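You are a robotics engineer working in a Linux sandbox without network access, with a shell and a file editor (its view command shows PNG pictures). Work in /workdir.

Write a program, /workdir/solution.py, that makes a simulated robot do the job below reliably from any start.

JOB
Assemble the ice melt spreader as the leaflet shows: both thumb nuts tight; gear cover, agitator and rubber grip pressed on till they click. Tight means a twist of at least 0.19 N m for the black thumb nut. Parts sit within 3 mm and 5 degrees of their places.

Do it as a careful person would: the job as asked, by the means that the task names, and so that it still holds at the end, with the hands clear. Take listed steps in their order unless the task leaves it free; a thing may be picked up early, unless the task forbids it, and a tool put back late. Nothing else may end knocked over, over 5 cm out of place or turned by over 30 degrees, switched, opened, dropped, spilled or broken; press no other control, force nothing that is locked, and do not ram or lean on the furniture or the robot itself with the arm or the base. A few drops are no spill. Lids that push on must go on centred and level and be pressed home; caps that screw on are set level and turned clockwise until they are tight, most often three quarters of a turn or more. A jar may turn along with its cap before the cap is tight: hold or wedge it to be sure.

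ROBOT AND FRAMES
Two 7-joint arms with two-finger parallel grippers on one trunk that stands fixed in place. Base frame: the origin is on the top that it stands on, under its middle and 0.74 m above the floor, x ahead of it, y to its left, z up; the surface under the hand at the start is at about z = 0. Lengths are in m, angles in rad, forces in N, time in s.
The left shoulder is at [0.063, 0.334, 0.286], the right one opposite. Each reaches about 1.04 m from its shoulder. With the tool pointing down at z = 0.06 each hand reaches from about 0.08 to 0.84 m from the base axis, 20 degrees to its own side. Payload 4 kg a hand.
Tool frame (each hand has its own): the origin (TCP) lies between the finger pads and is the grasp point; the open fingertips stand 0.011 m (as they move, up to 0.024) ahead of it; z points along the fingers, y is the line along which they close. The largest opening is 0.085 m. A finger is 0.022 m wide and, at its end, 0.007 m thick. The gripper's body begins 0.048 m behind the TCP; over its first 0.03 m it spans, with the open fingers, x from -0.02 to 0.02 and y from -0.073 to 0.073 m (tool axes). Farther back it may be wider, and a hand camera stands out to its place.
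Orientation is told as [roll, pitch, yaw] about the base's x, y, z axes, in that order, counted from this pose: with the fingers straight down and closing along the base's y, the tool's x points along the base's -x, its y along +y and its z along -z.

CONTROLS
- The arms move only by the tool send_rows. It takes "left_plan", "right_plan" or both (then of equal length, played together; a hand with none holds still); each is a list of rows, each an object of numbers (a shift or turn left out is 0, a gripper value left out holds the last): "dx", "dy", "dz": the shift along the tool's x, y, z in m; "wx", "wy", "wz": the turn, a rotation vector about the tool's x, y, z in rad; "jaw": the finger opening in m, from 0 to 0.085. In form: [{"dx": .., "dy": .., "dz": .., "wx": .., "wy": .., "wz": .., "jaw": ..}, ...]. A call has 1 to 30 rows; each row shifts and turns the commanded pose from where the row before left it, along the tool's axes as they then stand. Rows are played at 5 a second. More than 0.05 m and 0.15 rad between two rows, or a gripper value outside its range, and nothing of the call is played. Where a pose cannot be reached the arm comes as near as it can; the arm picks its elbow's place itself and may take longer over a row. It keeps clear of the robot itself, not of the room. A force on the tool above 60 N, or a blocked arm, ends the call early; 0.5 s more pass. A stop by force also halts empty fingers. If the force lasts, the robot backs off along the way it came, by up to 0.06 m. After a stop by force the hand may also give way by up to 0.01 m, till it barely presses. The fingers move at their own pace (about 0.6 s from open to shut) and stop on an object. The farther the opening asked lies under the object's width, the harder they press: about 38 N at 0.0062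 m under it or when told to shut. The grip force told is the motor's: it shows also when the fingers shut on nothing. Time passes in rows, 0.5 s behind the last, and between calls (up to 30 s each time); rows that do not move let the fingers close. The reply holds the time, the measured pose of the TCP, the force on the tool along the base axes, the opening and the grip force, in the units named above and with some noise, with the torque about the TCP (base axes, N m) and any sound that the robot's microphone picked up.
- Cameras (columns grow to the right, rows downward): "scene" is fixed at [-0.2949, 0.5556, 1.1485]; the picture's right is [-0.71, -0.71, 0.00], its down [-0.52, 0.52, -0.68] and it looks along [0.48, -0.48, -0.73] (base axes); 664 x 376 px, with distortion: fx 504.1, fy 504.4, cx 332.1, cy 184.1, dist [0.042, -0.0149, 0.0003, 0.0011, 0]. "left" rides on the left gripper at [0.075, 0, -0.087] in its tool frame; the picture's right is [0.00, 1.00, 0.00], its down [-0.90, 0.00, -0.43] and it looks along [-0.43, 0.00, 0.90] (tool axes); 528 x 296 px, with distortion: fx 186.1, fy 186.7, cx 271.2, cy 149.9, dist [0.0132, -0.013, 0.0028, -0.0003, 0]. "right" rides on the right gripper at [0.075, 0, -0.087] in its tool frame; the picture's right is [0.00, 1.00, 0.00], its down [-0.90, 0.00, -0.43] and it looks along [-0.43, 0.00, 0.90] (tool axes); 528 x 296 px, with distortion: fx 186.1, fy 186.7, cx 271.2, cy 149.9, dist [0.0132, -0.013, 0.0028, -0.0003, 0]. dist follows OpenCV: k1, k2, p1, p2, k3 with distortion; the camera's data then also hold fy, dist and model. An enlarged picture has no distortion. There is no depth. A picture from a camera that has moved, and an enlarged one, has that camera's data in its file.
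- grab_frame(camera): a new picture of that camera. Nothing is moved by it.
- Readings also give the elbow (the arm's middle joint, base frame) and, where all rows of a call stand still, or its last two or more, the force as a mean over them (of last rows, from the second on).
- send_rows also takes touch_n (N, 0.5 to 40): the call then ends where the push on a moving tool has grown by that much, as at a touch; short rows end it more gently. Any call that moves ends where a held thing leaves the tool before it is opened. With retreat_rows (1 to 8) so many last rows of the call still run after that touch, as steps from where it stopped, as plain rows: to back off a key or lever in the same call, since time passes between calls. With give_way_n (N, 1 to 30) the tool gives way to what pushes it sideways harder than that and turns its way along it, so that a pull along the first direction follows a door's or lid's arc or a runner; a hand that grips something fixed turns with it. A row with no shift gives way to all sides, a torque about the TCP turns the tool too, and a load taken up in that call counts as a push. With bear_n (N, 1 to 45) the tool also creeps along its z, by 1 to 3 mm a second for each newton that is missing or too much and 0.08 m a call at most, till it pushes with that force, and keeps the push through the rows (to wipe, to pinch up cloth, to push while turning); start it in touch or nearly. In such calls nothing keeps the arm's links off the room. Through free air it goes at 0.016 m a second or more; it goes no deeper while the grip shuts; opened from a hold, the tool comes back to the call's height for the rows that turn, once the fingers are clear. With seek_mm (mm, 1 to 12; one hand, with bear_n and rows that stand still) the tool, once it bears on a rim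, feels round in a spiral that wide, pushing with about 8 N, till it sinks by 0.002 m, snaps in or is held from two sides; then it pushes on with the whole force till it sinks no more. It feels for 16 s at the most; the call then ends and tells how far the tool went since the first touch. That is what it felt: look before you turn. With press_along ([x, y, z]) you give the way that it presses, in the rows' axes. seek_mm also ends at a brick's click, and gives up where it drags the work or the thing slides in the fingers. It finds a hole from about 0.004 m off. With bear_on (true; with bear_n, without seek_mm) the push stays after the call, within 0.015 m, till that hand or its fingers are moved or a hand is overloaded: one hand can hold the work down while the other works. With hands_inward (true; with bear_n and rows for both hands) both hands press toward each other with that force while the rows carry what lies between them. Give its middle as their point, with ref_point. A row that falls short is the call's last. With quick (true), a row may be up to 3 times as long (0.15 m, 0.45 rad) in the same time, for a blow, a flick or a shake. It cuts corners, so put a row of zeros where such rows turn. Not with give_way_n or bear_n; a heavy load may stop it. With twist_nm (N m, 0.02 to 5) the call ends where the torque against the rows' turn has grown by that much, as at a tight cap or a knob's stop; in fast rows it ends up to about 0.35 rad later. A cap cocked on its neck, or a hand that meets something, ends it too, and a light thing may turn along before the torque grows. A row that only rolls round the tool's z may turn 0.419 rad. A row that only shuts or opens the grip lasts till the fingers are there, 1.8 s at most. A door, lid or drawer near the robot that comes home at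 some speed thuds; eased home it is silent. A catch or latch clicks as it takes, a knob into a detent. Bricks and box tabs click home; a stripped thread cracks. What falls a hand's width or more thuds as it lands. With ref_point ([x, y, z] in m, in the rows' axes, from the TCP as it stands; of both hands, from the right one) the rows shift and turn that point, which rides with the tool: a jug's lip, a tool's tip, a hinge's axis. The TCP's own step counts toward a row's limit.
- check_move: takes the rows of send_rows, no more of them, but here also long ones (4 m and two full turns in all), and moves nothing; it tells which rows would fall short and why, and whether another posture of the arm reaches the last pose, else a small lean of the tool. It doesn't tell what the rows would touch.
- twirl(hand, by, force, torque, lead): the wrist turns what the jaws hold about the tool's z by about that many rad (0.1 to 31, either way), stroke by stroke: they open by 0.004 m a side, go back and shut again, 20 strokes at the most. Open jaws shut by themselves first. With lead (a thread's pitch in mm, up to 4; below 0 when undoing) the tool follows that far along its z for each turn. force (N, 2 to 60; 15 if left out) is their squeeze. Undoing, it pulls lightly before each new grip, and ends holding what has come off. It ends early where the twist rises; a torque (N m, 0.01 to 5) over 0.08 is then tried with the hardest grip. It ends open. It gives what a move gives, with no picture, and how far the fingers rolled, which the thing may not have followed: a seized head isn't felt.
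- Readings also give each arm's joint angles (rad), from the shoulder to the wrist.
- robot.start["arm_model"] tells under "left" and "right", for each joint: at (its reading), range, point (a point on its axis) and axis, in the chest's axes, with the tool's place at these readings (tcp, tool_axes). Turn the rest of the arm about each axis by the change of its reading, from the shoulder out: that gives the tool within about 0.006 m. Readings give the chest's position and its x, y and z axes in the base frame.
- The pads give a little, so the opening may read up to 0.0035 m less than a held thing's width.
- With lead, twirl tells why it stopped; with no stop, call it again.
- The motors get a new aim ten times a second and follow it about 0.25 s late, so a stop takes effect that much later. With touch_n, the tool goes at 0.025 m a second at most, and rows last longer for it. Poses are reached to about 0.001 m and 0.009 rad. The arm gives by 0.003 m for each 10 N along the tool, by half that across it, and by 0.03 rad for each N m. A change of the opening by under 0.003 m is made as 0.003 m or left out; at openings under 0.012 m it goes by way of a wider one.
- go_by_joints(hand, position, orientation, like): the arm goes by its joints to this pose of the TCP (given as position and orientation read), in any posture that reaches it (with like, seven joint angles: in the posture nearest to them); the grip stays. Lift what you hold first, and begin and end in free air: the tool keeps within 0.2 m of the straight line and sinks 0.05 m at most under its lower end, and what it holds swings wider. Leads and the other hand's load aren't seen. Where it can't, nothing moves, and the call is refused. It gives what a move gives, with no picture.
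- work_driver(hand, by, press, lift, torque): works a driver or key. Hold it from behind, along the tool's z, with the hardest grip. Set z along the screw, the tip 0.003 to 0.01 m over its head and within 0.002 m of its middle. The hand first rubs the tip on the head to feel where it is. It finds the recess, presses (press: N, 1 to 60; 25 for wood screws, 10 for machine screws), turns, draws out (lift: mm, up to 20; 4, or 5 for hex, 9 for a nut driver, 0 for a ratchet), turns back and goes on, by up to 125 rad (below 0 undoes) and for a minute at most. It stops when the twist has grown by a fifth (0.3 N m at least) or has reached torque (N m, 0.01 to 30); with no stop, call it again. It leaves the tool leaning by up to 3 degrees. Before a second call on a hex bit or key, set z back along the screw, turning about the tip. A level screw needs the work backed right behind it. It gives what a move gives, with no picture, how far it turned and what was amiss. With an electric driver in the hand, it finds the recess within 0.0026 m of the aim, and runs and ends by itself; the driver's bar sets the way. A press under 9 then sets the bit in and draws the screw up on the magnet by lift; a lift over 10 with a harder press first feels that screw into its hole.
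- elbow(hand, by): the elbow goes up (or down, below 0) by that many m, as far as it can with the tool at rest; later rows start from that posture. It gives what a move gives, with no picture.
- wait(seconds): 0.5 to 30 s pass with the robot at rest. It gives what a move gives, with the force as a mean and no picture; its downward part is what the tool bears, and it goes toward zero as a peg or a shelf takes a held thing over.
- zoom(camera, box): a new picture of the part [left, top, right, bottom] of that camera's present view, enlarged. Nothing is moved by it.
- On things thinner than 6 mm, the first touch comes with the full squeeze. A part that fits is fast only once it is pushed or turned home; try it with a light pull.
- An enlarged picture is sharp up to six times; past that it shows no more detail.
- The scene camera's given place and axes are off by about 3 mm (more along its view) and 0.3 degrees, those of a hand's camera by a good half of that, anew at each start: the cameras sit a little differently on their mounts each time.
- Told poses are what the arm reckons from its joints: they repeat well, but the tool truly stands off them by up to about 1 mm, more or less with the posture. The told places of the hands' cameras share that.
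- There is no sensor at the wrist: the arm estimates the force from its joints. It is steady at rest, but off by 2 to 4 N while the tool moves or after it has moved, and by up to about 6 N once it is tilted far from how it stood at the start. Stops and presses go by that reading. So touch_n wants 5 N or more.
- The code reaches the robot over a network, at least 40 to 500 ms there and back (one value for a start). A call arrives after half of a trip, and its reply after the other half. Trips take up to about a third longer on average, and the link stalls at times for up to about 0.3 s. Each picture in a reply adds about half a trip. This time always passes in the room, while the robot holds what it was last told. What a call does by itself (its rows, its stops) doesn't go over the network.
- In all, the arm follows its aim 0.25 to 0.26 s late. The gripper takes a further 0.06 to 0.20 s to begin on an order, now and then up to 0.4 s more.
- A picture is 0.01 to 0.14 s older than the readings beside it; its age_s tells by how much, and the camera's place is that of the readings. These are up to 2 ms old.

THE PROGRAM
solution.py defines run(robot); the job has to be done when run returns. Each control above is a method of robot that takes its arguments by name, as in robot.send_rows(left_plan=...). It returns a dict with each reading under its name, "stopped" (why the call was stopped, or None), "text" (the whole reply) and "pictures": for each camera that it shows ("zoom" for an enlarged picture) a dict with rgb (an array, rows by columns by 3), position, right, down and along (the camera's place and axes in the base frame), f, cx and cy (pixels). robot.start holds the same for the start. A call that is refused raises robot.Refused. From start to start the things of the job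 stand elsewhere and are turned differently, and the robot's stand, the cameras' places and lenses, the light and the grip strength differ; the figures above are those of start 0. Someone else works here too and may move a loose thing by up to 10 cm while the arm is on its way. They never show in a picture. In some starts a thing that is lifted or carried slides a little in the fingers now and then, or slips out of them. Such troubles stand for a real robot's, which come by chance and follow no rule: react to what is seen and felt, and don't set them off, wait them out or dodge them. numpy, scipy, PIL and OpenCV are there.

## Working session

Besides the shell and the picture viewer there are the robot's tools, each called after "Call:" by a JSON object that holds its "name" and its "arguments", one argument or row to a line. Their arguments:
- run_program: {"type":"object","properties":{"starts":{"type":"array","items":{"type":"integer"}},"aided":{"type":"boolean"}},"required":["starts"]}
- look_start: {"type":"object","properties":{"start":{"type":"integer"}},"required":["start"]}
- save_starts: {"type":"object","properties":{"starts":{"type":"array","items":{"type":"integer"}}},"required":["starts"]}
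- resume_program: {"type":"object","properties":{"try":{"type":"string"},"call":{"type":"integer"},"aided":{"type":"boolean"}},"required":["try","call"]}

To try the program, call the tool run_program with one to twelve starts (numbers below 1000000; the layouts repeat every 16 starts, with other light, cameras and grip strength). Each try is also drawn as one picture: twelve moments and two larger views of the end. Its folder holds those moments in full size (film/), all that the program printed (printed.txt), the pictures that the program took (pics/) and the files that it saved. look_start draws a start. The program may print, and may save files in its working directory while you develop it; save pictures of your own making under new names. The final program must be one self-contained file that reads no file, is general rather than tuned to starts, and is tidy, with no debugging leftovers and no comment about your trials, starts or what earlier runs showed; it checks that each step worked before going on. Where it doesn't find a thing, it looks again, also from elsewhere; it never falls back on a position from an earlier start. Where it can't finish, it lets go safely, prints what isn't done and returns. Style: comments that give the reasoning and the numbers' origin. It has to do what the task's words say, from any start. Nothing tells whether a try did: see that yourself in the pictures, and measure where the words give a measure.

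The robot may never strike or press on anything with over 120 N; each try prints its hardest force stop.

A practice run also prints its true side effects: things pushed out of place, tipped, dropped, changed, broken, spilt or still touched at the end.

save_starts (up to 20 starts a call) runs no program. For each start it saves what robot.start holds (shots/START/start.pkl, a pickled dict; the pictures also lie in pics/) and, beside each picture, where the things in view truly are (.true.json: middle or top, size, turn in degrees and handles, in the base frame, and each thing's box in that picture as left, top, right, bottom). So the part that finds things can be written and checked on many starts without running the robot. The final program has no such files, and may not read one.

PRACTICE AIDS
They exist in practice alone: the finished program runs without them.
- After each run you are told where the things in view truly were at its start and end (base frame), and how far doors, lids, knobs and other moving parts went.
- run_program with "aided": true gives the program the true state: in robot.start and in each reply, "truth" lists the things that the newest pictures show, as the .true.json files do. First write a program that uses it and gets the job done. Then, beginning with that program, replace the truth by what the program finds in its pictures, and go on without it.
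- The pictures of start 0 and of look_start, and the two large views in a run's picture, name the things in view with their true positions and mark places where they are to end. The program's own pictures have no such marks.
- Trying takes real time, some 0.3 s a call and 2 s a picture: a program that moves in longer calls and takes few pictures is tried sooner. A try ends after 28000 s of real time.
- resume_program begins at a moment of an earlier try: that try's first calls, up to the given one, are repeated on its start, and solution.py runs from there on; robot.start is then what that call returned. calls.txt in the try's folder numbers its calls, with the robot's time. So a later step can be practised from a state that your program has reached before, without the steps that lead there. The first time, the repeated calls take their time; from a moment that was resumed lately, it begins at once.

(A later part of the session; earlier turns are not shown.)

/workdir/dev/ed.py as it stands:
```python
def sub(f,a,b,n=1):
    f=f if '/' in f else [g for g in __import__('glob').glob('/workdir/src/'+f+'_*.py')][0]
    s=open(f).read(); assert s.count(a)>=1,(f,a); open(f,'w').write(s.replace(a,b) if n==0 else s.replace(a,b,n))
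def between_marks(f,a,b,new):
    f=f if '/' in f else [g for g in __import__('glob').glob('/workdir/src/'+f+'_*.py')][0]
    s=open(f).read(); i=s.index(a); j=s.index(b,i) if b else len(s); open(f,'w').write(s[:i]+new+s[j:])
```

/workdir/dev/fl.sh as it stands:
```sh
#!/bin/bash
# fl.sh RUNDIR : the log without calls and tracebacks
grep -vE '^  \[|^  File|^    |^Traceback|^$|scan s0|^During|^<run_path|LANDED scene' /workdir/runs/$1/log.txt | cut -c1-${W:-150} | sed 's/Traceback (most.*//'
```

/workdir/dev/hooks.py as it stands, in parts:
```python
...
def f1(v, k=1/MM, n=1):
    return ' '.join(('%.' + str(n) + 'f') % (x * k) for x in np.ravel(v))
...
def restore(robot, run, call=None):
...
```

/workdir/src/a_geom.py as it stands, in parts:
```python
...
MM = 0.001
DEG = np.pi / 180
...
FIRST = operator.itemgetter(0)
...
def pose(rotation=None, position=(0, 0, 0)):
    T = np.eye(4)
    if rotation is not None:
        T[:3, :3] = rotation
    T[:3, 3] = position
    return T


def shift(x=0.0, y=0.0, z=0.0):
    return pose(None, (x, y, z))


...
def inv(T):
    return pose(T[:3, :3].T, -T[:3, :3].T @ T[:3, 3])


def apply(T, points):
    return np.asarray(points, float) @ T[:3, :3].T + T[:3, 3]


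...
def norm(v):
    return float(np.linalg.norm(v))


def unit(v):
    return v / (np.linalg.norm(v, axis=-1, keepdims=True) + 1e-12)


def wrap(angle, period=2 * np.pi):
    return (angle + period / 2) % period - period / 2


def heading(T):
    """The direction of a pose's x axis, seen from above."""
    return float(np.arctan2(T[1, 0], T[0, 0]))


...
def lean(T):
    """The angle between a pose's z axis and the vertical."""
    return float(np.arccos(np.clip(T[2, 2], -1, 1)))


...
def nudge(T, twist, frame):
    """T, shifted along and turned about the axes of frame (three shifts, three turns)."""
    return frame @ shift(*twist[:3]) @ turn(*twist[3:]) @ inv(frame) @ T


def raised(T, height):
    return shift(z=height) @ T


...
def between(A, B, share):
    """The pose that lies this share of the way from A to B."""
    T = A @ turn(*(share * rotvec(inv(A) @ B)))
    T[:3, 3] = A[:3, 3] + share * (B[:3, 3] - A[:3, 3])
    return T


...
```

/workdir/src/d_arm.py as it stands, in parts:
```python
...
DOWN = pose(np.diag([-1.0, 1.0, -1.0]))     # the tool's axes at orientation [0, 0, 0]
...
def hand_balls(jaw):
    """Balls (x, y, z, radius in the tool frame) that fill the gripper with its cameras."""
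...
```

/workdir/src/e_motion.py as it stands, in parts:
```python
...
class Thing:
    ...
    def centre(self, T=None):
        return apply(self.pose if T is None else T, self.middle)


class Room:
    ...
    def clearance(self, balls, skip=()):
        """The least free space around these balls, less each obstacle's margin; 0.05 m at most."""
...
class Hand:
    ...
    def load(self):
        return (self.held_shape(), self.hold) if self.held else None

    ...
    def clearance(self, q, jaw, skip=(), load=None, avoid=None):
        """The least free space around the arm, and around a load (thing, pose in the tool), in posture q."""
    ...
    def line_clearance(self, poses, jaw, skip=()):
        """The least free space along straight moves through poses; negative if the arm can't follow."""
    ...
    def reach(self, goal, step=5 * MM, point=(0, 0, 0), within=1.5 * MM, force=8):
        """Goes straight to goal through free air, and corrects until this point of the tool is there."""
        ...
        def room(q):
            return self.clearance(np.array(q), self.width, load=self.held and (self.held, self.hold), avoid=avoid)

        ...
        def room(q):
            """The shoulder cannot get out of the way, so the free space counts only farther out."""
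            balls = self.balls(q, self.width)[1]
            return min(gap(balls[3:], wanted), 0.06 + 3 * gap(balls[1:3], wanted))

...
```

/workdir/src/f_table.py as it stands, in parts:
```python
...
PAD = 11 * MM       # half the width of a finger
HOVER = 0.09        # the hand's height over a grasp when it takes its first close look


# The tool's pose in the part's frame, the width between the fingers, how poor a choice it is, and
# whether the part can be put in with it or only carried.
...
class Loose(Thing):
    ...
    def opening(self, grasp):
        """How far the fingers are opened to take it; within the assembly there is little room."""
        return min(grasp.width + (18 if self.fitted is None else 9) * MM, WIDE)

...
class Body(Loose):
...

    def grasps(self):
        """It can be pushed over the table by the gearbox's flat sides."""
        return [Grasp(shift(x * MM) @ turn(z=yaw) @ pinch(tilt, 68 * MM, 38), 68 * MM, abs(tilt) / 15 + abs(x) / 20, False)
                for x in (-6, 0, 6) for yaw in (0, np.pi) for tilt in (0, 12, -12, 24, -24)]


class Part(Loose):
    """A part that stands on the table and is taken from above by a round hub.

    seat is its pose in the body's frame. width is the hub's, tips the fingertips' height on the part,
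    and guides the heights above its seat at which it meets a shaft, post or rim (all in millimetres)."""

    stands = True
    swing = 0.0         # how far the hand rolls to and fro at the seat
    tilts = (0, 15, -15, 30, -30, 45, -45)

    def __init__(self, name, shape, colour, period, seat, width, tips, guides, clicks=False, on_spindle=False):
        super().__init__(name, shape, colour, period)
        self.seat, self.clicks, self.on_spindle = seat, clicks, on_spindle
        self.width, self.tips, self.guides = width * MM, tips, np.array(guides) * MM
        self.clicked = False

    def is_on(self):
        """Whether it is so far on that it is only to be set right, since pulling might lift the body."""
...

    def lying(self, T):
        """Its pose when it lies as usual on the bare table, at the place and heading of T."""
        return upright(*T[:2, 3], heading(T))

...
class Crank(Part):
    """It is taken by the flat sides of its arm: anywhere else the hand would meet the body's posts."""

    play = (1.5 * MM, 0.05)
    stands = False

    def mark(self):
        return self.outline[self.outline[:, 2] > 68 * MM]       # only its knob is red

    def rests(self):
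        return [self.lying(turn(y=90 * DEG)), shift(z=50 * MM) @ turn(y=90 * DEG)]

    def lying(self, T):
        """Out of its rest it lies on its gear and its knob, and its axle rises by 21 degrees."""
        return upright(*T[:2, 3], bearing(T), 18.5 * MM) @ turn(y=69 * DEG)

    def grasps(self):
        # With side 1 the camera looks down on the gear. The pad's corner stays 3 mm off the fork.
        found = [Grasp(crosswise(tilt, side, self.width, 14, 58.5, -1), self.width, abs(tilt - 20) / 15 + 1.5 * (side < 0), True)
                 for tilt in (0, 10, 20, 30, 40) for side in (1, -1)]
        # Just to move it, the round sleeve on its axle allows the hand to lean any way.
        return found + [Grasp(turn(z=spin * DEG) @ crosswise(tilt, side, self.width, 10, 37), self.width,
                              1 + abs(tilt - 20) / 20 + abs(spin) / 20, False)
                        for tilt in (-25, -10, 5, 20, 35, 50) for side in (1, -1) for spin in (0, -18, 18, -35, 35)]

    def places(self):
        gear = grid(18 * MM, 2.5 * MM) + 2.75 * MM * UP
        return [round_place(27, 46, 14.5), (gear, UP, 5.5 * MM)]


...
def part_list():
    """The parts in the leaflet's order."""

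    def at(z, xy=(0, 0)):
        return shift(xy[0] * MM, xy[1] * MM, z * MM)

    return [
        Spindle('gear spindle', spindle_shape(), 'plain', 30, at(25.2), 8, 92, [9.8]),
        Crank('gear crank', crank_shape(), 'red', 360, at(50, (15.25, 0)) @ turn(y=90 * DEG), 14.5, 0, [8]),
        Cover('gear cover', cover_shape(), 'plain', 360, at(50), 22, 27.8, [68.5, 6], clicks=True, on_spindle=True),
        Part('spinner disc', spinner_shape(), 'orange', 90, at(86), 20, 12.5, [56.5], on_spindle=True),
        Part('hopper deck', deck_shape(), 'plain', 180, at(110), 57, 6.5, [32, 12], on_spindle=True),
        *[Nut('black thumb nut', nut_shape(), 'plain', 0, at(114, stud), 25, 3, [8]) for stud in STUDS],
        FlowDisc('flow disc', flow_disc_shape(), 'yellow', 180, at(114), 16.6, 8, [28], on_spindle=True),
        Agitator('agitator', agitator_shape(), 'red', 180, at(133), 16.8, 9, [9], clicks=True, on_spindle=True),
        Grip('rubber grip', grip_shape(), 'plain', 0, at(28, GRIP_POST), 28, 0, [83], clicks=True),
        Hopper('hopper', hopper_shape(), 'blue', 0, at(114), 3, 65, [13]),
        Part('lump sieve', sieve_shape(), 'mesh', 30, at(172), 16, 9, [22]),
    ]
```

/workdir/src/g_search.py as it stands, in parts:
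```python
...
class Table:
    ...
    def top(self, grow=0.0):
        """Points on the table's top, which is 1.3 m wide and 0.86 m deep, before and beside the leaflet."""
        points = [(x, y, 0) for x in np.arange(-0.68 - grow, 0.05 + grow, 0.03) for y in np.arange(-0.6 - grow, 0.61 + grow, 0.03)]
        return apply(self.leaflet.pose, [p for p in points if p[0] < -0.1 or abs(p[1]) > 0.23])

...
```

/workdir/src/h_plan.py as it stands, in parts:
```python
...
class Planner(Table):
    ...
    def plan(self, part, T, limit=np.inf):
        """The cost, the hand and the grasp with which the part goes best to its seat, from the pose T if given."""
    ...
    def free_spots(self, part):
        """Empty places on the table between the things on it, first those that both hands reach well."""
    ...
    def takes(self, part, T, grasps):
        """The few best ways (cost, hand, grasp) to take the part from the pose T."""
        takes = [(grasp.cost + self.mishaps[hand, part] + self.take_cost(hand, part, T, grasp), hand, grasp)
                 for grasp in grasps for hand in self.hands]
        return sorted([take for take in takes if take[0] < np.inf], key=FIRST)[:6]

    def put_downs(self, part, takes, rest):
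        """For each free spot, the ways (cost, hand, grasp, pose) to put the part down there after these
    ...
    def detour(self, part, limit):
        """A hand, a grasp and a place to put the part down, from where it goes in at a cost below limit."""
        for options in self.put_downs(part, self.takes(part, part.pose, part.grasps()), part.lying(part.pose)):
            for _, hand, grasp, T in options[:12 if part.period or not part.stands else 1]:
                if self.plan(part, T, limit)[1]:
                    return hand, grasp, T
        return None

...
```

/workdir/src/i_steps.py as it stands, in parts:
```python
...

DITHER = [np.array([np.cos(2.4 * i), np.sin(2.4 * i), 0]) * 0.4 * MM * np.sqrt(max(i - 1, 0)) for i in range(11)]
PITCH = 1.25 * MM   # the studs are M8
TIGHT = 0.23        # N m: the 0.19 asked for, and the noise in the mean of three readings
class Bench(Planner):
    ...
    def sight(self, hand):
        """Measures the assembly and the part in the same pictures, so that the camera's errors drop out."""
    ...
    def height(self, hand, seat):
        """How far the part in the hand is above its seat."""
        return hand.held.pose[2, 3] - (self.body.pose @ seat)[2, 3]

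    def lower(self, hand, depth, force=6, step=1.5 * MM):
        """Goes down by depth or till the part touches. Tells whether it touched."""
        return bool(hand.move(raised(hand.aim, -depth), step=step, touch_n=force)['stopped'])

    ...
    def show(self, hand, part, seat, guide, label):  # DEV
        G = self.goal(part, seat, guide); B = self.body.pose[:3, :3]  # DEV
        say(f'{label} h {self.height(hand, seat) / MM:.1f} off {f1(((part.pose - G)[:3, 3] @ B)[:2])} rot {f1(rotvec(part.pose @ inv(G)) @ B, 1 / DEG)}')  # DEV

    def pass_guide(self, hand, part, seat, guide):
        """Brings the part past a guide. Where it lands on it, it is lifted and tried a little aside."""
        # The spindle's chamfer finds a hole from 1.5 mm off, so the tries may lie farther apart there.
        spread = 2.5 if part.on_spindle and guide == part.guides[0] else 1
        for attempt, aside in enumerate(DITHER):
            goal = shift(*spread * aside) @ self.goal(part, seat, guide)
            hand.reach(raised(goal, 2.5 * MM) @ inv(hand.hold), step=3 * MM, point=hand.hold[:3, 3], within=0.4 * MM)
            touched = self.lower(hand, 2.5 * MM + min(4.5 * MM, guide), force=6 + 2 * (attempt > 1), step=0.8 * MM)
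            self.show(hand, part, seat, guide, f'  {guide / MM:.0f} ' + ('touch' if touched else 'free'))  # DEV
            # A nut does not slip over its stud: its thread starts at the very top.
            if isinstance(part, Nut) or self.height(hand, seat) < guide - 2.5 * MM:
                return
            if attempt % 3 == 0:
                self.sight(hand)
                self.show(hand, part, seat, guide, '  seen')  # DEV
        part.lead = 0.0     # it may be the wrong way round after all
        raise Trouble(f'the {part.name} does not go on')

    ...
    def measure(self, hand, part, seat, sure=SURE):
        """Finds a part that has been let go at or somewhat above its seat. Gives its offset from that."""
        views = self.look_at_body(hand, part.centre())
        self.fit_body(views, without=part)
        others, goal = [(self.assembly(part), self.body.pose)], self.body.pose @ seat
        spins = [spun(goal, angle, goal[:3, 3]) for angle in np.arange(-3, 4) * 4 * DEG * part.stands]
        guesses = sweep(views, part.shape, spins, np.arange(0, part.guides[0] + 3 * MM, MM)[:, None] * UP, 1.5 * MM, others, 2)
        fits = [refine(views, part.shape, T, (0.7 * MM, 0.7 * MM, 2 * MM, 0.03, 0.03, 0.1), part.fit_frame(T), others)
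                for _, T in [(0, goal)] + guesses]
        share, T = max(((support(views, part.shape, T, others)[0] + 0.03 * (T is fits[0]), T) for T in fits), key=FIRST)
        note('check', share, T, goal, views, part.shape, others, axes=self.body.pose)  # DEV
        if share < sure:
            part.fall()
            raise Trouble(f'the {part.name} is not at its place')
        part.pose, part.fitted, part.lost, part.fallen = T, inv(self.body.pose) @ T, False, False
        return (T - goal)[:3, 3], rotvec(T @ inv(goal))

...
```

```bash
cd /workdir && cat > /tmp/e.py <<'EOF'
exec(open('/workdir/dev/ed.py').read())
sub('i','''DITHER = [np.array([np.cos(2.4 * i), np.sin(2.4 * i), 0]) * 0.4 * MM * np.sqrt(max(i - 1, 0)) for i in range(11)]
''','')
sub('f','''HOVER = 0.09        # the hand's height over a grasp when it takes its first close look
''','''HOVER = 0.09        # the hand's height over a grasp when it takes its first close look
# A spiral of offsets that covers a circle of 1.2 mm evenly; the middle is tried twice, with a look between.
DITHER = np.array([np.array([np.cos(2.4 * i), np.sin(2.4 * i), 0]) * 0.4 * MM * np.sqrt(max(i - 1, 0)) for i in range(11)])
''')
sub('f','''    swing = 0.0         # how far the hand rolls to and fro at the seat
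''','''    swing = 0.0         # how far the hand rolls to and fro at the seat
    dip = 4.5 * MM      # how far it is lowered past a guide before it counts as through
''')
sub('f','''    def lying(self, T):
        """Its pose when it lies as usual on the bare table''','''    def asides(self, guide):
        """Where it is tried at a guide, one after the other, as offsets in the body's frame. The spindle's
        chamfer finds a hole from 1.5 mm off, so the tries may lie farther apart there."""
        return DITHER * (2.5 if self.on_spindle and guide == self.guides[0] else 1)

    def misses(self, T):
        """Other poses in which it may have come to rest when it was meant to take the pose T."""
        return []

    def lying(self, T):
        """Its pose when it lies as usual on the bare table''')
sub('f','''    play = (1.5 * MM, 0.05)
    stands = False
''','''    play = (1.5 * MM, 0.05)
    stands = False
    dip = 8 * MM        # its collars meet the gearbox's wall first, and its axle the notches 3 mm lower
''')
sub('f','''    def grasps(self):
        # With side 1 the camera''','''    def asides(self, guide):
        """The round axle finds the notches by itself, but the collars leave the wall only 1.2 mm a side."""
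        return np.array([0, -0.9, 0.9, 0])[:, None] * (MM, 0, 0)

    def misses(self, T):
        """It may lie in the fork with a collar on top of the wall."""
        return [nudge(T, (0, 0, 0, 0, 9 * DEG, 0), T @ shift(z=52 * MM))]

    def grasps(self):
        # With side 1 the camera''')
sub('f',"14.5, 0, [8]),","14.5, 0, [11.5]),")
between_marks('i','''        # The spindle's chamfer finds a hole''','''        part.lead = 0.0     # it may''','''        for attempt, aside in enumerate(part.asides(guide)):
            goal = shift(*self.body.pose[:3, :3] @ aside) @ self.goal(part, seat, guide)
            hand.reach(raised(goal, 2.5 * MM) @ inv(hand.hold), step=3 * MM, point=hand.hold[:3, 3], within=0.4 * MM)
            touched = self.lower(hand, 2.5 * MM + part.dip, force=6 + 2 * (attempt > 1), step=0.8 * MM)
            self.show(hand, part, seat, guide, f'  {guide / MM:.0f} ' + ('touch' if touched else 'free'))  # DEV
            through = guide - part.dip + 2 * MM
            # A nut does not slip over its stud: its thread starts at the very top.
            if isinstance(part, Nut):
                return
            # The crank is held so far from its collars that it swivels in the fingers before a touch is felt.
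            if isinstance(part, Crank) or (attempt % 3 == 0 and self.height(hand, seat) >= through):
                self.sight(hand)
                self.show(hand, part, seat, guide, '  seen')  # DEV
            if self.height(hand, seat) < through:
                return
''')
sub('i','''                for _, T in [(0, goal)] + guesses]
''','''                for T in [goal, *part.misses(goal), *(guess for _, guess in guesses)]]
''')
EOF
python3 /tmp/e.py && W=170 dev/fl.sh 074_start327 | awk '/== black thumb nut/{p=1} p' | grep -v '^n[0-9]* \(body\|black\)' | head -70
```

```text
== black thumb nut: carried by right, tilts 15 15 w 25 cost 1.0 to 440 -80 lean 0 -> 0
width 25.5 of 25.0
n89 gripped s0.76 d -0.3 0.0 0.1 r -0.3 0.0 0.1
n90 hold s0.87 d -0.2 0.1 0.1 r -0.2 -0.5 0.1
DROPPED black thumb nut at 440 -79 18 from body 137 56 19 ['fetch', 'carry', 'set_down', 'lower', 'move']
  LANDED right 438 -78 8 tilt 1 yaw 145.0
  LANDED right 167 -287 8 tilt 0 yaw -32.0
MISHAP the black thumb nut has slipped out 
n92 fallen black thumb nut s0.79 d 1.1 -5.0 -14.5 r 2.3 -0.8 -173.0
  shares 0.79 0.81 lean 2 roll 23 low 0.1 at 438 -79 8
== black thumb nut: left, tilt 0 cost 1.7
width 25.5 of 25.0
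n96 gripped s0.91 d 0.0 0.1 0.0 r 0.0 0.2 0.0
n97 hold s0.73 d 0.2 -0.0 -0.4 r 0.4 0.2 -0.0
  8 free h 7.1 off -0.7 -0.5 rot -0.3 0.0 0.2
n101 check s0.82 d -0.0 -0.6 4.8 r -0.8 0.5 -8.0
twirled None h 4.8 q 1.10 1.12 0.08 0.50 -0.07 1.54 -0.97
n103 check s0.83 d 0.9 -0.4 2.8 r -0.1 -1.4 0.0
twirled None h 2.8 q 1.11 1.10 0.07 0.53 -0.06 1.50 -0.98
n105 check s0.83 d 0.5 -0.5 0.5 r -0.9 -0.3 -0.0
twirled the twist at the wrist rose to the torqu h 0.5 q 1.10 1.10 0.06 0.54 -0.05 1.49 -0.98
grip 35 idle -0.07 twists 0.23 0.22 0.21 0.28 Fz 3
n107 check s0.87 d -0.2 0.4 0.4 r 1.9 2.3 0.0
checked -0.4 0.2 0.4 rot -0.3 2.9 0.0
== black thumb nut: carried by left, tilts 15 15 w 25 cost 1.0 to 400 0 lean 0 -> 0
width 25.3 of 25.0
n111 gripped s0.95 d -0.2 0.1 0.0 r 0.2 0.1 -0.1
DROPPED black thumb nut at 331 -119 90 from body 35 109 91 ['carry', 'set_down', 'travel', 'follow', 'leg']
  LANDED left 378 -284 121 tilt 0 yaw -20.0
  LANDED left 357 -155 8 tilt 0 yaw -155.0
MISHAP the black thumb nut has slipped out 
n113 fallen black thumb nut s0.72 d -1.3 1.5 -15.5 r 1.9 4.4 -58.3
  shares 0.72 0.76 lean 5 roll -6 low -1.5 at 357 -155 7
MISHAP no hand can bring the black thumb nut to its place 
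MISHAP no hand can bring the black thumb nut to its place 
MISHAP no hand can bring the black thumb nut to its place 
MISHAP no hand can bring the black thumb nut to its place 
MISHAP no hand can bring the black thumb nut to its place 
MISHAP no hand can bring the black thumb nut to its place 
MISHAP no hand can bring the black thumb nut to its place 
MISHAP no hand can bring the black thumb nut to its place 
MISHAP no hand can bring the black thumb nut to its place 
MISHAP no hand can bring the black thumb nut to its place 
MISHAP no hand can bring the black thumb nut to its place 
```

```bash
cd /workdir && cat >> dev/off.py <<'EOF'
def state_at(run,call=10**6):
    """offline bench in the state of a run at a call (arms at their start postures)"""
    class R(Fake):
        def __init__(s): s.start=pickle.load(open(f'/workdir/runs/{run}/states.pkl','rb'))
        def wait(s,seconds): return s.start
    return restore(R(),run,call)
EOF
cat > /tmp/t.py <<'EOF'
exec(open('/workdir/dev/off.py').read())
b=state_at('074_start327'); p=b.parts[6]; print(f1(p.centre()),lean(p.pose),f1(apply(inv(b.body.pose),p.centre())))
for t in b.room.things:
    if t.pose is not None and norm(t.centre()[:2]-p.centre()[:2])<0.15: print(t.name,f1(t.centre()))
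print('plan',b.plan(p,p.pose)[0], 'any',b.plan(p,None)[0])
tk=b.takes(p,p.pose,p.grasps()); print([(round(c,1),h.name,round(g.cost,1)) for c,h,g in tk])
print(len(b.free_spots(p)))
for k in (0,0.4,1.2,2.8,5):
    for h in b.hands: b.mishaps[h,p]=k*(h.name=='left')
    t=time.time(); d=b.detour(p,9); print(k,d and (d[0].name,f1(d[2][:2,3])),time.time()-t)
EOF
python3 /tmp/t.py
```

```text
356.8 -155.7 7.2 0.00038889361420563857 26.1 64.9 7.8
spreader body 366.5 -238.4 60.3
gear spindle 384.6 -219.8 83.1
gear crank 426.2 -177.4 37.7
gear cover 389.7 -214.7 67.4
spinner disc 384.6 -219.9 96.4
hopper deck 384.5 -219.9 117.9
black thumb nut 376.7 -284.9 121.1
black thumb nut 356.8 -155.7 7.2
agitator 345.4 -56.1 9.1
rubber grip 235.1 -206.5 13.8
plan inf any 0.8864586610751604
[]
84
0 None 0.005676984786987305
0.4 None 0.005674123764038086
1.2 None 0.005624055862426758
2.8 None 0.005626678466796875
5 None 0.005596160888671875
```

```bash
cd /workdir && grep -n -A32 '^def hand_balls' src/d_arm.py | cut -c1-170; cat > /tmp/t.py <<'EOF'
exec(open('/workdir/dev/off.py').read())
b=state_at('074_start327'); p=b.parts[6]
for dx in (0,4,-4,7,-7):
  res=[]
  for g in p.grasps():
    T=p.pose@g.pose; ax=unit(T[:3,0]*(1,1,0)); T=shift(*ax*dx*MM)@T
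    balls=hand_balls(round(p.opening(g),3))
    cs=[b.room.clearance(np.c_[apply(raised(T,h),balls[:,:3]),balls[:,3]],[p]) for h in (0,.03,.06,.09)]
    res.append((min(cs),lean(T@DOWN)/DEG,wrap(np.arctan2(T[1,1],T[0,1])-heading(b.body.pose))/DEG,cs,[round(h.line_clearance([raised(T,HOVER),T],p.opening(g),[p])/MM,1) for h in b.hands] if min(cs)>-.004 else None))
  print(dx)
  for r in sorted(res,key=FIRST,reverse=True)[:4]: print('  ',f1(r[0]),'%.0f %.0f'%r[1:3],f1(r[3]),r[4])
EOF
python3 /tmp/t.py
```

```text
41:def hand_balls(jaw):
42-    """Balls (x, y, z, radius in the tool frame) that fill the gripper with its cameras."""
43-    half, tip = jaw / MM / 2, fingertip(jaw) / MM
44-    balls = [(0, 0, z, 40) for z in (-112, -135, -160)]
45-    balls += [(0, y, z, 19) for y in (-26, 0, 26) for z in (-66, -88)]
46-    balls += [(-42, y, z, 16) for y in (-9, 9) for z in (-90, -108)]
47-    balls += [(83, y, -96, 20) for y in (-8, 8)] + [(55, 0, -112, 14)]
48-    balls += [(68, y, -147, 17) for y in (-32, -11, 11, 32)]
49-    for side in (-1, 1):
50-        balls += [(x, side * (half + 4), tip - back, 4) for x in (-7, 0, 7) for back in (4, 11, 18, 26)]
51-        knuckle, crook = np.array([half + 24, tip - 50]), np.array([56 + half / 5, -62 - half / 2])
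52-        chain = [(half + 9, tip - 34), (half + 14, tip - 43)]
53-        chain += [knuckle + share * (crook - knuckle) for share in (0, 0.33, 0.67, 1)]
54-        balls += [(x, side * y, z, 9) for x in (-6, 6) for y, z in chain]
55-        balls += [(x, side * (half + 8), tip - 47, 7) for x in (-13, 13)]
56-    return np.array(balls) * MM
57-
58-
59-class Kinematics:
60-    """One arm's joints, from the model in the robot's first reply."""
61-
62-    def __init__(self, model, chest):
63-        self.limits = np.array(model['range'], float)
64-        self.points = apply(chest, model['point'])
65-        self.axes = unit(np.array(model['axis'], float)) @ chest[:3, :3].T
66-        axes = Rotation.from_matrix(np.array(model['tool_axes'], float).T).as_matrix()
67-        self.tool = chest @ pose(axes, model['tcp'])
68-        # Turning every joint back by its reading gives the arm at zero: straight up.
69-        self.tool, self.points, self.axes = self.forward(-np.array(model['at'], float))
70-        self.shoulder = np.r_[self.points[0, :2], self.points[1, 2]]
71-        self.upper, self.fore = np.diff(self.points[1::2, 2])
72-        self.hand = self.tool[2, 3] - self.points[5, 2]
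73-        self.signs = np.sign(self.axes[:, 1] + self.axes[:, 2])
0
   -3.6 30 -173 -3.6 5.1 5.2 -3.1 [np.float64(-3.1), np.float64(-3.1)]
   -3.6 30 7 -3.6 5.1 5.2 -3.1 [np.float64(-3.1), np.float64(-3.1)]
   -4.0 30 -8 -4.0 -1.4 -0.8 -3.1 None
   -4.0 30 172 -4.0 -1.4 -0.8 -3.1 None
4
   -0.1 30 7 0.4 9.0 8.3 -0.1 [np.float64(-0.1), np.float64(-0.1)]
   -0.2 45 7 1.0 9.6 7.3 -0.2 [np.float64(-0.2), np.float64(-0.2)]
   -0.4 30 -8 -0.1 2.5 3.1 -0.4 [-1000.0, np.float64(-0.4)]
   -0.6 45 -8 0.5 3.0 3.6 -0.6 [np.float64(-0.6), np.float64(-0.6)]
-4
   -0.1 30 -173 0.4 9.0 8.3 -0.1 [np.float64(-0.1), np.float64(-0.1)]
   -0.2 45 -173 1.0 9.6 7.3 -0.2 [np.float64(-0.2), np.float64(-0.2)]
   -0.4 30 172 -0.1 2.5 3.1 -0.4 [-1000.0, np.float64(-0.4)]
   -0.6 45 172 0.5 3.0 3.6 -0.6 [-1000.0, np.float64(-0.6)]
7
   2.8 45 7 3.9 12.6 10.0 2.8 [np.float64(2.8), np.float64(2.8)]
   2.7 30 7 3.4 12.0 10.7 2.7 [-1000.0, np.float64(2.7)]
   2.3 45 -8 3.4 5.9 6.6 2.3 [-1000.0, np.float64(2.3)]
   2.3 30 -8 2.9 5.4 6.0 2.3 [-1000.0, np.float64(2.3)]
-7
   2.8 45 -173 3.9 12.6 10.0 2.8 [-1000.0, -1000.0]
   2.7 30 -173 3.4 12.0 10.7 2.7 [-1000.0, np.float64(2.7)]
   2.3 45 172 3.4 5.9 6.6 2.3 [-1000.0, np.float64(2.3)]
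   2.3 30 172 2.9 5.4 6.0 2.3 [-1000.0, np.float64(2.3)]
```

```bash
cd /workdir && cat > /tmp/e.py <<'EOF'
exec(open('/workdir/dev/ed.py').read())
sub('h','''        for options in self.put_downs(part, self.takes(part, part.pose, part.grasps()), part.lying(part.pose)):
''','''        # Where it has landed close beside something, it may have to be taken off the middle of the pads.
        edgewise = (grasp._replace(pose=shift(*by * MM * unit(np.cross(grasp.pose[:3, 1], part.pose[2, :3]))) @ grasp.pose,
                                   cost=grasp.cost + abs(by) / 4) for grasp in part.grasps() for by in (4, -4, 7, -7, 9, -9))
        takes = self.takes(part, part.pose, part.grasps()) or self.takes(part, part.pose, edgewise)
        for options in self.put_downs(part, takes, part.lying(part.pose)):
''')
EOF
python3 /tmp/e.py; cat > /tmp/t.py <<'EOF'
exec(open('/workdir/dev/off.py').read())
b=state_at('074_start327'); p=b.parts[6]
t=time.time(); d=b.detour(p,9); print(d and (d[0].name,d[1].cost,lean(p.pose@d[1].pose@DOWN)/DEG,f1(d[2][:2,3])),time.time()-t)
EOF
python3 /tmp/t.py
for s in 332 326 325 334 330; do echo "#### $s"; W=130 dev/fl.sh 074_start$s | grep -B7 -A1 'MISHAP\|STUCK\|REFUSED' | grep -v '^n[0-9]* \(body\|spindle\)' | tail -42; done
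```

```text
('right', 3.75, 30.00202383225536, '400.0 0.0') 4.3260722160339355
#### 332
checked -0.4 0.4 0.5 rot 1.3 0.9 -0.0
== black thumb nut: carried by left, tilts 15 15 w 25 cost 1.0 to 400 0 lean 0 -> 0
n97 black thumb nut s0.81 d -0.7 -0.5 -0.2 r 0.0 0.0 -0.0
n98 black thumb nut s0.84 d -0.3 -0.3 -0.9 r 0.0 0.1 0.1
n99 black thumb nut s0.87 d 0.4 0.4 0.7 r -0.0 0.0 0.0
width 25.2 of 25.0
n100 gripped s0.94 d -0.4 -0.0 0.1 r -0.2 0.0 0.0
REFUSED 1.31 0.96 0.01 0.96 -0.26 1.09 -2.05 -> 0.90 0.52 0.00 1.16 0.20 1.63 0.86 : it found no way there; nothing moved
n101 hold s0.76 d 0.0 0.1 0.1 r -0.4 -0.1 0.1
--
n104 black thumb nut s0.85 d -0.0 -0.1 0.2 r -0.0 -0.1 -0.1
width 25.2 of 25.0
n105 gripped s0.84 d -0.4 -0.0 -0.0 r 0.0 -0.1 -0.0
n106 hold s0.79 d 0.2 -0.0 -0.0 r 0.0 0.5 0.0
  8 touch h 6.2 off 0.0 -0.0 rot -0.1 0.3 -0.2
MISHAP the left arm was blocked 
MISHAP the left arm was blocked 
== black thumb nut: right, tilt 0 cost 1.0
--
  22 free h 17.3 off 0.4 -0.1 rot 0.1 -0.2 0.0
seat h -0.8 off 0.5 0.1 rot -0.1 -0.2 0.0
n169 check s0.95 d 0.6 0.1 -0.3 r -0.2 -0.3 -3.0
checked 0.2 0.6 -0.3 rot 0.2 -0.3 -3.0
MISHAP the lump sieve is turned 
== lump sieve: left, tilt 0 cost 0.0
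#### 326
REFUSED 1.04 0.66 -0.04 1.19 -0.06 1.19 0.30 -> 1.34 1.01 0.00 0.83 -0.16 1.08 0.64 : it found no way there; nothing moved
REFUSED 1.18 0.83 -0.04 1.01 -0.09 1.13 0.46 -> 1.34 1.01 0.00 0.83 -0.16 1.08 0.64 : it found no way there; nothing moved
REFUSED 1.18 0.83 -0.04 1.01 -0.09 1.13 0.46 -> 1.34 1.01 0.00 0.83 -0.16 1.08 0.64 : it found no way there; nothing moved
REFUSED 1.25 0.92 -0.04 0.93 -0.11 1.10 0.55 -> 1.34 1.01 0.00 0.83 -0.16 1.08 0.64 : it found no way there; nothing moved
REFUSED 1.28 0.97 -0.06 0.88 -0.10 1.09 0.58 -> 1.34 1.01 0.00 0.83 -0.16 1.08 0.64 : it found no way there; nothing moved
REFUSED 1.28 0.96 -0.06 0.89 -0.10 1.08 0.58 -> 1.34 1.01 0.00 0.83 -0.16 1.08 0.64 : it found no way there; nothing moved
REFUSED 1.30 0.99 -0.06 0.86 -0.09 1.08 0.59 -> 1.34 1.01 0.00 0.83 -0.16 1.08 0.64 : it found no way there; nothing moved
REFUSED 1.31 1.00 -0.07 0.84 -0.09 1.09 0.59 -> 1.34 1.01 0.00 0.83 -0.16 1.08 0.64 : it found no way there; nothing moved
REFUSED 1.31 1.00 -0.07 0.84 -0.09 1.09 0.59 -> 1.34 1.01 0.00 0.83 -0.16 1.08 0.64 : it found no way there; nothing moved
REFUSED 1.32 1.01 -0.07 0.83 -0.09 1.09 0.59 -> 1.34 1.01 0.00 0.83 -0.16 1.08 0.64 : it found no way there; nothing moved
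REFUSED 1.32 1.01 -0.07 0.83 -0.09 1.09 0.59 -> 1.33 1.01 -0.03 0.83 -0.12 1.09 0.62 : it found no way there; nothing moved
REFUSED 1.32 1.01 -0.07 0.83 -0.09 1.09 0.59 -> 1.34 1.01 0.00 0.83 -0.16 1.08 0.64 : it found no way there; nothing moved
REFUSED 1.32 1.02 -0.07 0.82 -0.09 1.10 0.60 -> 1.34 1.01 0.00 0.83 -0.16 1.08 0.64 : it found no way there; nothing moved
REFUSED 1.32 1.02 -0.07 0.82 -0.09 1.10 0.60 -> 1.33 1.02 -0.04 0.82 -0.12 1.09 0.62 : it found no way there; nothing moved
STUCK start 5.0 goal 3.7 spots 4 1.32 1.02 -0.07 0.82 -0.09 1.10 0.60 | 1.34 1.01 0.00 0.83 -0.16 1.08 0.64 | -2.83 0.30 0.07 1.55
MISHAP the right arm finds no free way 
== flow disc: right, tilt 15 cost 2.5
REFUSED 0.88 0.39 -0.03 1.12 -0.09 1.33 0.41 -> 1.34 1.01 0.00 0.83 -0.16 1.08 0.64 : it found no way there; nothing moved
REFUSED 1.10 0.71 -0.04 0.97 -0.10 1.21 0.51 -> 1.34 1.01 0.00 0.83 -0.16 1.08 0.64 : it found no way there; nothing moved
REFUSED 1.22 0.86 -0.04 0.89 -0.10 1.15 0.56 -> 1.34 1.01 0.00 0.83 -0.16 1.08 0.64 : it found no way there; nothing moved
STUCK start 50.0 goal 3.7 spots 8 1.22 0.86 -0.04 0.89 -0.10 1.15 0.56 | 1.34 1.01 0.00 0.83 -0.16 1.08 0.64 | 1.55 -0.55 0.02 0.5
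MISHAP the right arm finds no free way 
== flow disc: left, tilt 30 cost 3.2
--
  9 free h 4.7 off -0.2 -0.1 rot 0.2 -0.2 0.1
seat h 2.4 off 0.1 0.9 rot 0.2 -0.2 0.1
pressed 20 False h 2.5 off 1.5 1.8 rot 0.8 -0.4 0.1
pressed 34 False h 2.4 off 1.7 1.5 rot 1.1 -0.3 0.1
n143 check s0.96 d 0.6 -0.2 0.2 r 1.1 -2.1 0.9
checked 0.6 -0.2 0.2 rot 0.9 -2.1 0.9
MISHAP the agitator has not clicked 
== agitator: left, tilt 2 cost 0.7
--
== rubber grip: right, tilt 45 cost 0.5
n150 rubber grip s0.92 d -0.2 0.9 0.7 r -0.5 -0.2 -0.0
  flip lead 0.19 err -0 2 0 yaw 1
n151 rubber grip s0.93 d 0.2 -0.2 0.3 r -0.4 -0.2 0.0
n152 rubber grip s0.94 d 0.1 -0.2 -0.1 r -0.1 -0.0 -0.0
width 24.8 of 28.0
n153 gripped s0.92 d -0.1 -0.2 0.1 r -0.2 -0.2 0.2
REFUSED 1.25 0.30 -0.07 1.55 0.02 1.29 -0.02 -> 1.48 0.61 0.00 1.52 0.98 0.65 1.66 : it found no way there; nothing moved
n154 hold s0.89 d -0.1 0.0 0.2 r 0.3 -0.1 0.2
#### 325
  hooked h 1.8 off -0.0 0.6 rot 0.2 -0.1 -0.1
seat h 0.9 off 0.1 0.5 rot 0.1 -0.1 -0.2
pressed 20 False h 1.0 off 0.3 0.7 rot 0.0 -0.1 -0.2
pressed 34 False h 0.9 off 0.7 0.4 rot 0.0 -0.3 -0.2
n59 check s0.94 d -0.3 0.9 1.0 r 1.3 0.4 0.0
checked 0.3 0.9 1.0 rot 1.3 -0.3 0.0
MISHAP the gear cover has not clicked 
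== gear cover: right, tilt 20 cost 1.3
#### 334
pressed 20 True h 0.2 off -0.0 0.2 rot 0.1 -0.0 -0.1
n60 check s1.00 d -0.2 -0.3 0.2 r -0.1 -0.4 -0.2
checked -0.3 -0.1 0.2 rot -0.3 -0.3 -0.2
== spinner disc: left, tilt 0 cost 0.3
n61 spinner disc s0.95 d -0.3 -1.0 0.4 r -0.0 0.1 0.1
n62 spinner disc s0.52 d 0.0 -0.0 0.0 r -0.0 0.1 0.0
MISHAP the spinner disc is not where it was 
n64 find spinner disc s0.89 d 0.0 0.0 0.0 r 0.0 0.0 0.0
--
  28 free h 23.1 off 0.1 0.4 rot 0.2 -0.2 0.0
seat h 0.1 off 0.2 -0.4 rot 0.2 -0.2 0.0
n132 check s0.92 d 1.2 -0.1 -0.6 r 0.3 -1.5 -4.7
checked 0.9 -0.8 -0.6 rot -0.6 -1.4 -4.7
MISHAP the flow disc is turned 
== flow disc: left, tilt 2 cost 1.6
--
  seen h 81.1 off -0.8 1.1 rot 0.1 -0.1 -1.0
  83 touch h 80.2 off -0.7 1.2 rot -0.3 0.2 -0.3
seat h 12.4 off -0.7 0.9 rot 0.0 0.1 0.0
pressed 20 True h 1.0 off -0.7 1.0 rot 0.1 -0.1 0.1
n160 check s0.98 d -1.2 2.4 1.3 r 0.4 0.2 0.0
checked 0.4 2.6 1.3 rot 0.4 0.0 0.0
MISHAP the rubber grip is not home 
== rubber grip: right, tilt 45 cost 0.7
#### 330
```

```bash
cd /workdir && grep -B14 -A12 'MISHAP the left arm was blocked' runs/074_start332/log.txt | grep -vE '^  File|^    |^$|^Traceback' | cut -c1-220 | head -50; echo; grep -A12 'MISHAP the left arm was blocked' runs/074_start332/log.txt | grep -E 'File' | sed 's/.*line//' | tr '\n' ' '
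```

```text
  8 touch h 6.2 off 0.0 -0.0 rot -0.1 0.3 -0.2
  [404] t785 l twirl {'by': 1.2, 'force': 12, 'torque': 0.08, 'lead': 1.25} p 258.1 -36.9 146.4 F -1 -0 -1 Tz 0.06 w 38.0  {'fingers rolled': 1.204, 'strokes': 2}
  [405] t786 l send_rows  p 258.1 -36.9 146.5 F -1 -1 -1 Tz 0.07 w 38.0  
  [406] t792 l send_rows  p 258.4 -36.4 146.4 F 0 -0 0 Tz 0.03 w 38.0  
  [407] t801 l twirl {'by': 2.399999341683874, 'force': 12, 'torque': 0.08, 'lead': 1.25} p 258.0 -36.3 146.6 F -1 -1 -0 Tz -0.04 w 38.5  {'fingers rolled': 2.409, 'strokes': 2}
  [408] t802 l send_rows  p 258.1 -36.3 146.6 F -1 -1 -0 Tz -0.04 w 38.5  
  [409] t807 l send_rows  p 257.9 -36.0 146.1 F -1 -0 -0 Tz 0.07 w 38.5  
  [410] t816 l twirl {'by': 2.39999935986018, 'force': 12, 'torque': 0.08, 'lead': 1.25} p 258.4 -35.4 145.8 F -0 -0 -0 Tz -0.08 w 38.0  {'fingers rolled': 2.409, 'strokes': 2}
  [411] t817 l send_rows  p 258.4 -35.4 145.9 F -0 -0 -0 Tz -0.08 w 38.0  
  [412] t822 l send_rows  p 257.6 -35.2 146.2 F -2 -2 0 Tz -0.02 w 38.0  
  [413] t831 l twirl {'by': 2.3999977574849702, 'force': 12, 'torque': 0.08, 'lead': 1.25} p 257.7 -37.9 150.9 F 0 -0 -0 Tz 0.20 w 38.5  {'the left upper arm leant on something, up to 58 N': '', 'hardest press of base, t
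  [414] t832 l send_rows  p 257.7 -37.9 150.8 F 0 -0 -0 Tz 0.20 w 38.5  {'the left upper arm leant on something, up to 40 N': '', 'hardest press of base, trunk or arm so far': '56 N'}
  [415] t838 l send_rows  p 257.9 -35.2 145.6 F -1 -0 -0 Tz 0.06 w 38.5  {'the left upper arm leant on something, up to 41 N': '', 'hardest press of base, trunk or arm so far': '56 N'}
  [416] t845 l twirl {'by': 2.4000551949661095, 'force': 12, 'torque': 0.08, 'lead': 1.25} p 256.0 -34.4 152.4 F 1 4 0 Tz -0.02 w 26.0 the arm was blocked (upper arm on something outside) {'the left upper arm leant on so
MISHAP the left arm was blocked Traceback (most recent call last):
<run_path>.Trouble: the left arm was blocked
  [418] t849 l send_rows  p 252.8 -34.8 152.2 F -0 1 0 Tz 0.06 w 34.8  {'the left upper arm leant on something, up to 32 N': '', 'hardest press of base, trunk or arm so far': '74 N', 'stops so far': 1}
  [419] t851 l send_rows  p 248.3 -38.1 189.1 F 0 -0 -1 Tz 0.16 w 34.8 stopped in row 5 (left hand): the arm was blocked (upper arm on something outside) {'the left upper arm leant on something, up to 63 N': '', 'hardest
MISHAP the left arm was blocked Traceback (most recent call last):
<run_path>.Trouble: the left arm was blocked

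 2523, in fit  2474, in install  2307, in put_home  2341, in screw_down  887, in call  2519, in fit  2509, in rise  997, in move  887, in call 
```

```bash
cd /workdir && W=150 dev/fl.sh 074_start326 | awk '/== agitator/{p=1} p' | grep -v '^n[0-9]* \(body\|spindle\|agitator\)' | head -24; echo ====; W=150 dev/fl.sh 074_start325 | awk '/has not clicked/{p=1} p' | grep -v '^n[0-9]* \(body\|spindle\|gear cover\)' | head -10; echo ====;  W=150 dev/fl.sh 074_start334 | awk '/== rubber grip/{p=1} p' | grep -v '^n[0-9]* \(body\|spindle\|rubber\)' | head -30; echo ===; for s in 324 325 326 327 328 329 330 331 332 334 335; do echo -n "$s: "; W=100 dev/fl.sh 074_start$s | awk '/^== /{n=$2" "$3} /^checked/{if (n ~ /spinner|flow|agit|sieve|deck/) printf "%s %s | ", n, $8}'; echo; done | sed 's/ disc://g; s/hopper //g; s/lump //g; s/: [lr][a-z]*,//g; s/://g'
```

```text
== agitator: right, tilt 15 cost 1.3
width 16.8 of 16.8
n136 gripped s0.87 d -0.0 -0.2 -0.0 r 0.1 -0.2 -0.0
n137 hold s1.00 d 0.4 0.1 -0.7 r -0.0 -0.8 0.1
  9 free h 4.7 off -0.2 -0.1 rot 0.2 -0.2 0.1
seat h 2.4 off 0.1 0.9 rot 0.2 -0.2 0.1
pressed 20 False h 2.5 off 1.5 1.8 rot 0.8 -0.4 0.1
pressed 34 False h 2.4 off 1.7 1.5 rot 1.1 -0.3 0.1
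n143 check s0.96 d 0.6 -0.2 0.2 r 1.1 -2.1 0.9
checked 0.6 -0.2 0.2 rot 0.9 -2.1 0.9
MISHAP the agitator has not clicked 
== agitator: left, tilt 2 cost 0.7
width 16.3 of 16.8
n147 gripped s0.94 d -0.3 -0.5 0.0 r -0.3 0.6 2.3
seat h -0.6 off 1.0 0.6 rot 0.1 -2.4 -2.4
pressed 20 True h -1.9 off 0.2 1.3 rot -0.1 -2.5 -2.4
n149 check s0.94 d -0.5 0.1 -0.6 r -1.5 -1.6 1.0
checked -0.5 0.1 -0.6 rot -1.6 -1.5 1.0
== rubber grip: right, tilt 45 cost 0.5
n150 rubber grip s0.92 d -0.2 0.9 0.7 r -0.5 -0.2 -0.0
  flip lead 0.19 err -0 2 0 yaw 1
n151 rubber grip s0.93 d 0.2 -0.2 0.3 r -0.4 -0.2 0.0
n152 rubber grip s0.94 d 0.1 -0.2 -0.1 r -0.1 -0.0 -0.0
width 24.8 of 28.0
====
MISHAP the gear cover has not clicked 
== gear cover: right, tilt 20 cost 1.3
width 68.3 of 68.0
n63 gripped s0.95 d -0.3 -0.1 0.0 r -0.0 -0.1 0.2
seat h 1.2 off -0.6 -0.2 rot 0.4 -0.2 0.2
pressed 20 False h 1.1 off -0.4 -0.2 rot 0.4 -0.2 0.2
pressed 34 True h -2.5 off -0.2 -0.3 rot 0.2 -0.1 0.4
n65 check s1.00 d 0.0 0.1 0.3 r 0.1 -0.5 0.4
checked 0.1 0.0 0.3 rot -0.2 -0.4 0.4
== spinner disc: right, tilt 0 cost 0.1
====
== rubber grip: right, tilt 46 cost 1.5
  flip lead 0.20 err 0 -1 1 yaw 0
width 24.4 of 28.0
n153 gripped s0.90 d 0.3 -0.3 0.1 r -0.2 0.3 0.2
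n154 hold s0.90 d 0.0 0.1 0.1 r -0.4 0.0 -0.4
  83 touch h 80.8 off -0.7 0.6 rot 0.1 -0.0 -0.0
n158 hold s0.76 d 0.1 -0.0 -0.2 r 0.1 0.1 0.1
  seen h 81.1 off -0.8 1.1 rot 0.1 -0.1 -1.0
  83 touch h 80.2 off -0.7 1.2 rot -0.3 0.2 -0.3
seat h 12.4 off -0.7 0.9 rot 0.0 0.1 0.0
pressed 20 True h 1.0 off -0.7 1.0 rot 0.1 -0.1 0.1
n160 check s0.98 d -1.2 2.4 1.3 r 0.4 0.2 0.0
checked 0.4 2.6 1.3 rot 0.4 0.0 0.0
MISHAP the rubber grip is not home 
== rubber grip: right, tilt 45 cost 0.7
width 30.0 of 28.0
n164 gripped s0.74 d 0.5 0.2 -0.5 r 0.1 0.2 0.0
seat h 0.8 off -1.8 1.9 rot 0.9 1.1 0.1
n166 check s0.95 d -0.8 0.5 0.3 r 0.6 0.8 0.0
checked -0.4 0.9 0.3 rot 0.9 0.3 0.0
== hopper: right, tilt 0 cost 0.1
n167 hopper s0.92 d 1.3 -1.5 0.1 r -0.0 -0.3 0.1
n168 hopper s0.92 d 0.1 0.1 0.2 r 0.1 -0.1 0.1
n169 hopper s0.91 d 0.1 -0.2 -0.0 r -0.2 0.0 -0.3
width 3.6 of 3.0
n170 gripped s0.91 d -0.0 -0.4 0.0 r -0.0 -0.0 0.0
n171 hold s0.96 d 0.1 -0.2 0.5 r 0.2 0.0 -0.0
  13 free h 8.1 off -0.4 0.0 rot 0.0 -0.2 0.1
seat h -1.2 off -0.1 0.5 rot 0.1 -0.1 0.1
n175 check s0.99 d 0.2 -0.3 0.3 r 0.0 -0.1 0.0
===
324 spinner 0.4 | deck 0.3 | flow 1.1 | agitator 0.9 | sieve 0.1 | 
325 spinner -0.2 | deck -0.0 | flow 0.6 | agitator 0.5 | sieve 0.2 | 
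326 spinner 0.6 | deck -0.1 | flow -1.5 | agitator 0.9 | agitator 1.0 | sieve -0.0 | 
327 spinner -4.8 | spinner 0.0 | deck -0.3 | 
328 spinner 0.4 | deck -0.2 | flow 1.2 | agitator -0.1 | sieve -0.5 | 
329 spinner -0.4 | deck -0.3 | flow 3.2 | flow -0.6 | agitator -0.7 | sieve -4.7 | sieve -0.8 | 
330 spinner -0.5 | deck 0.1 | flow 1.3 | agitator 0.2 | sieve -0.1 | 
331 spinner 1.4 | deck -0.2 | flow 1.7 | agitator -0.3 | sieve -0.4 | 
332 spinner 0.2 | deck -0.0 | flow 0.2 | agitator -0.5 | sieve -3.0 | sieve 0.3 | 
334 spinner 0.4 | deck 0.0 | flow -4.7 | flow -0.1 | agitator -0.1 | sieve -0.2 | 
335 spinner 1.4 | deck 0.1 | flow -0.9 | agitator -0.0 | sieve -0.2 | 
```

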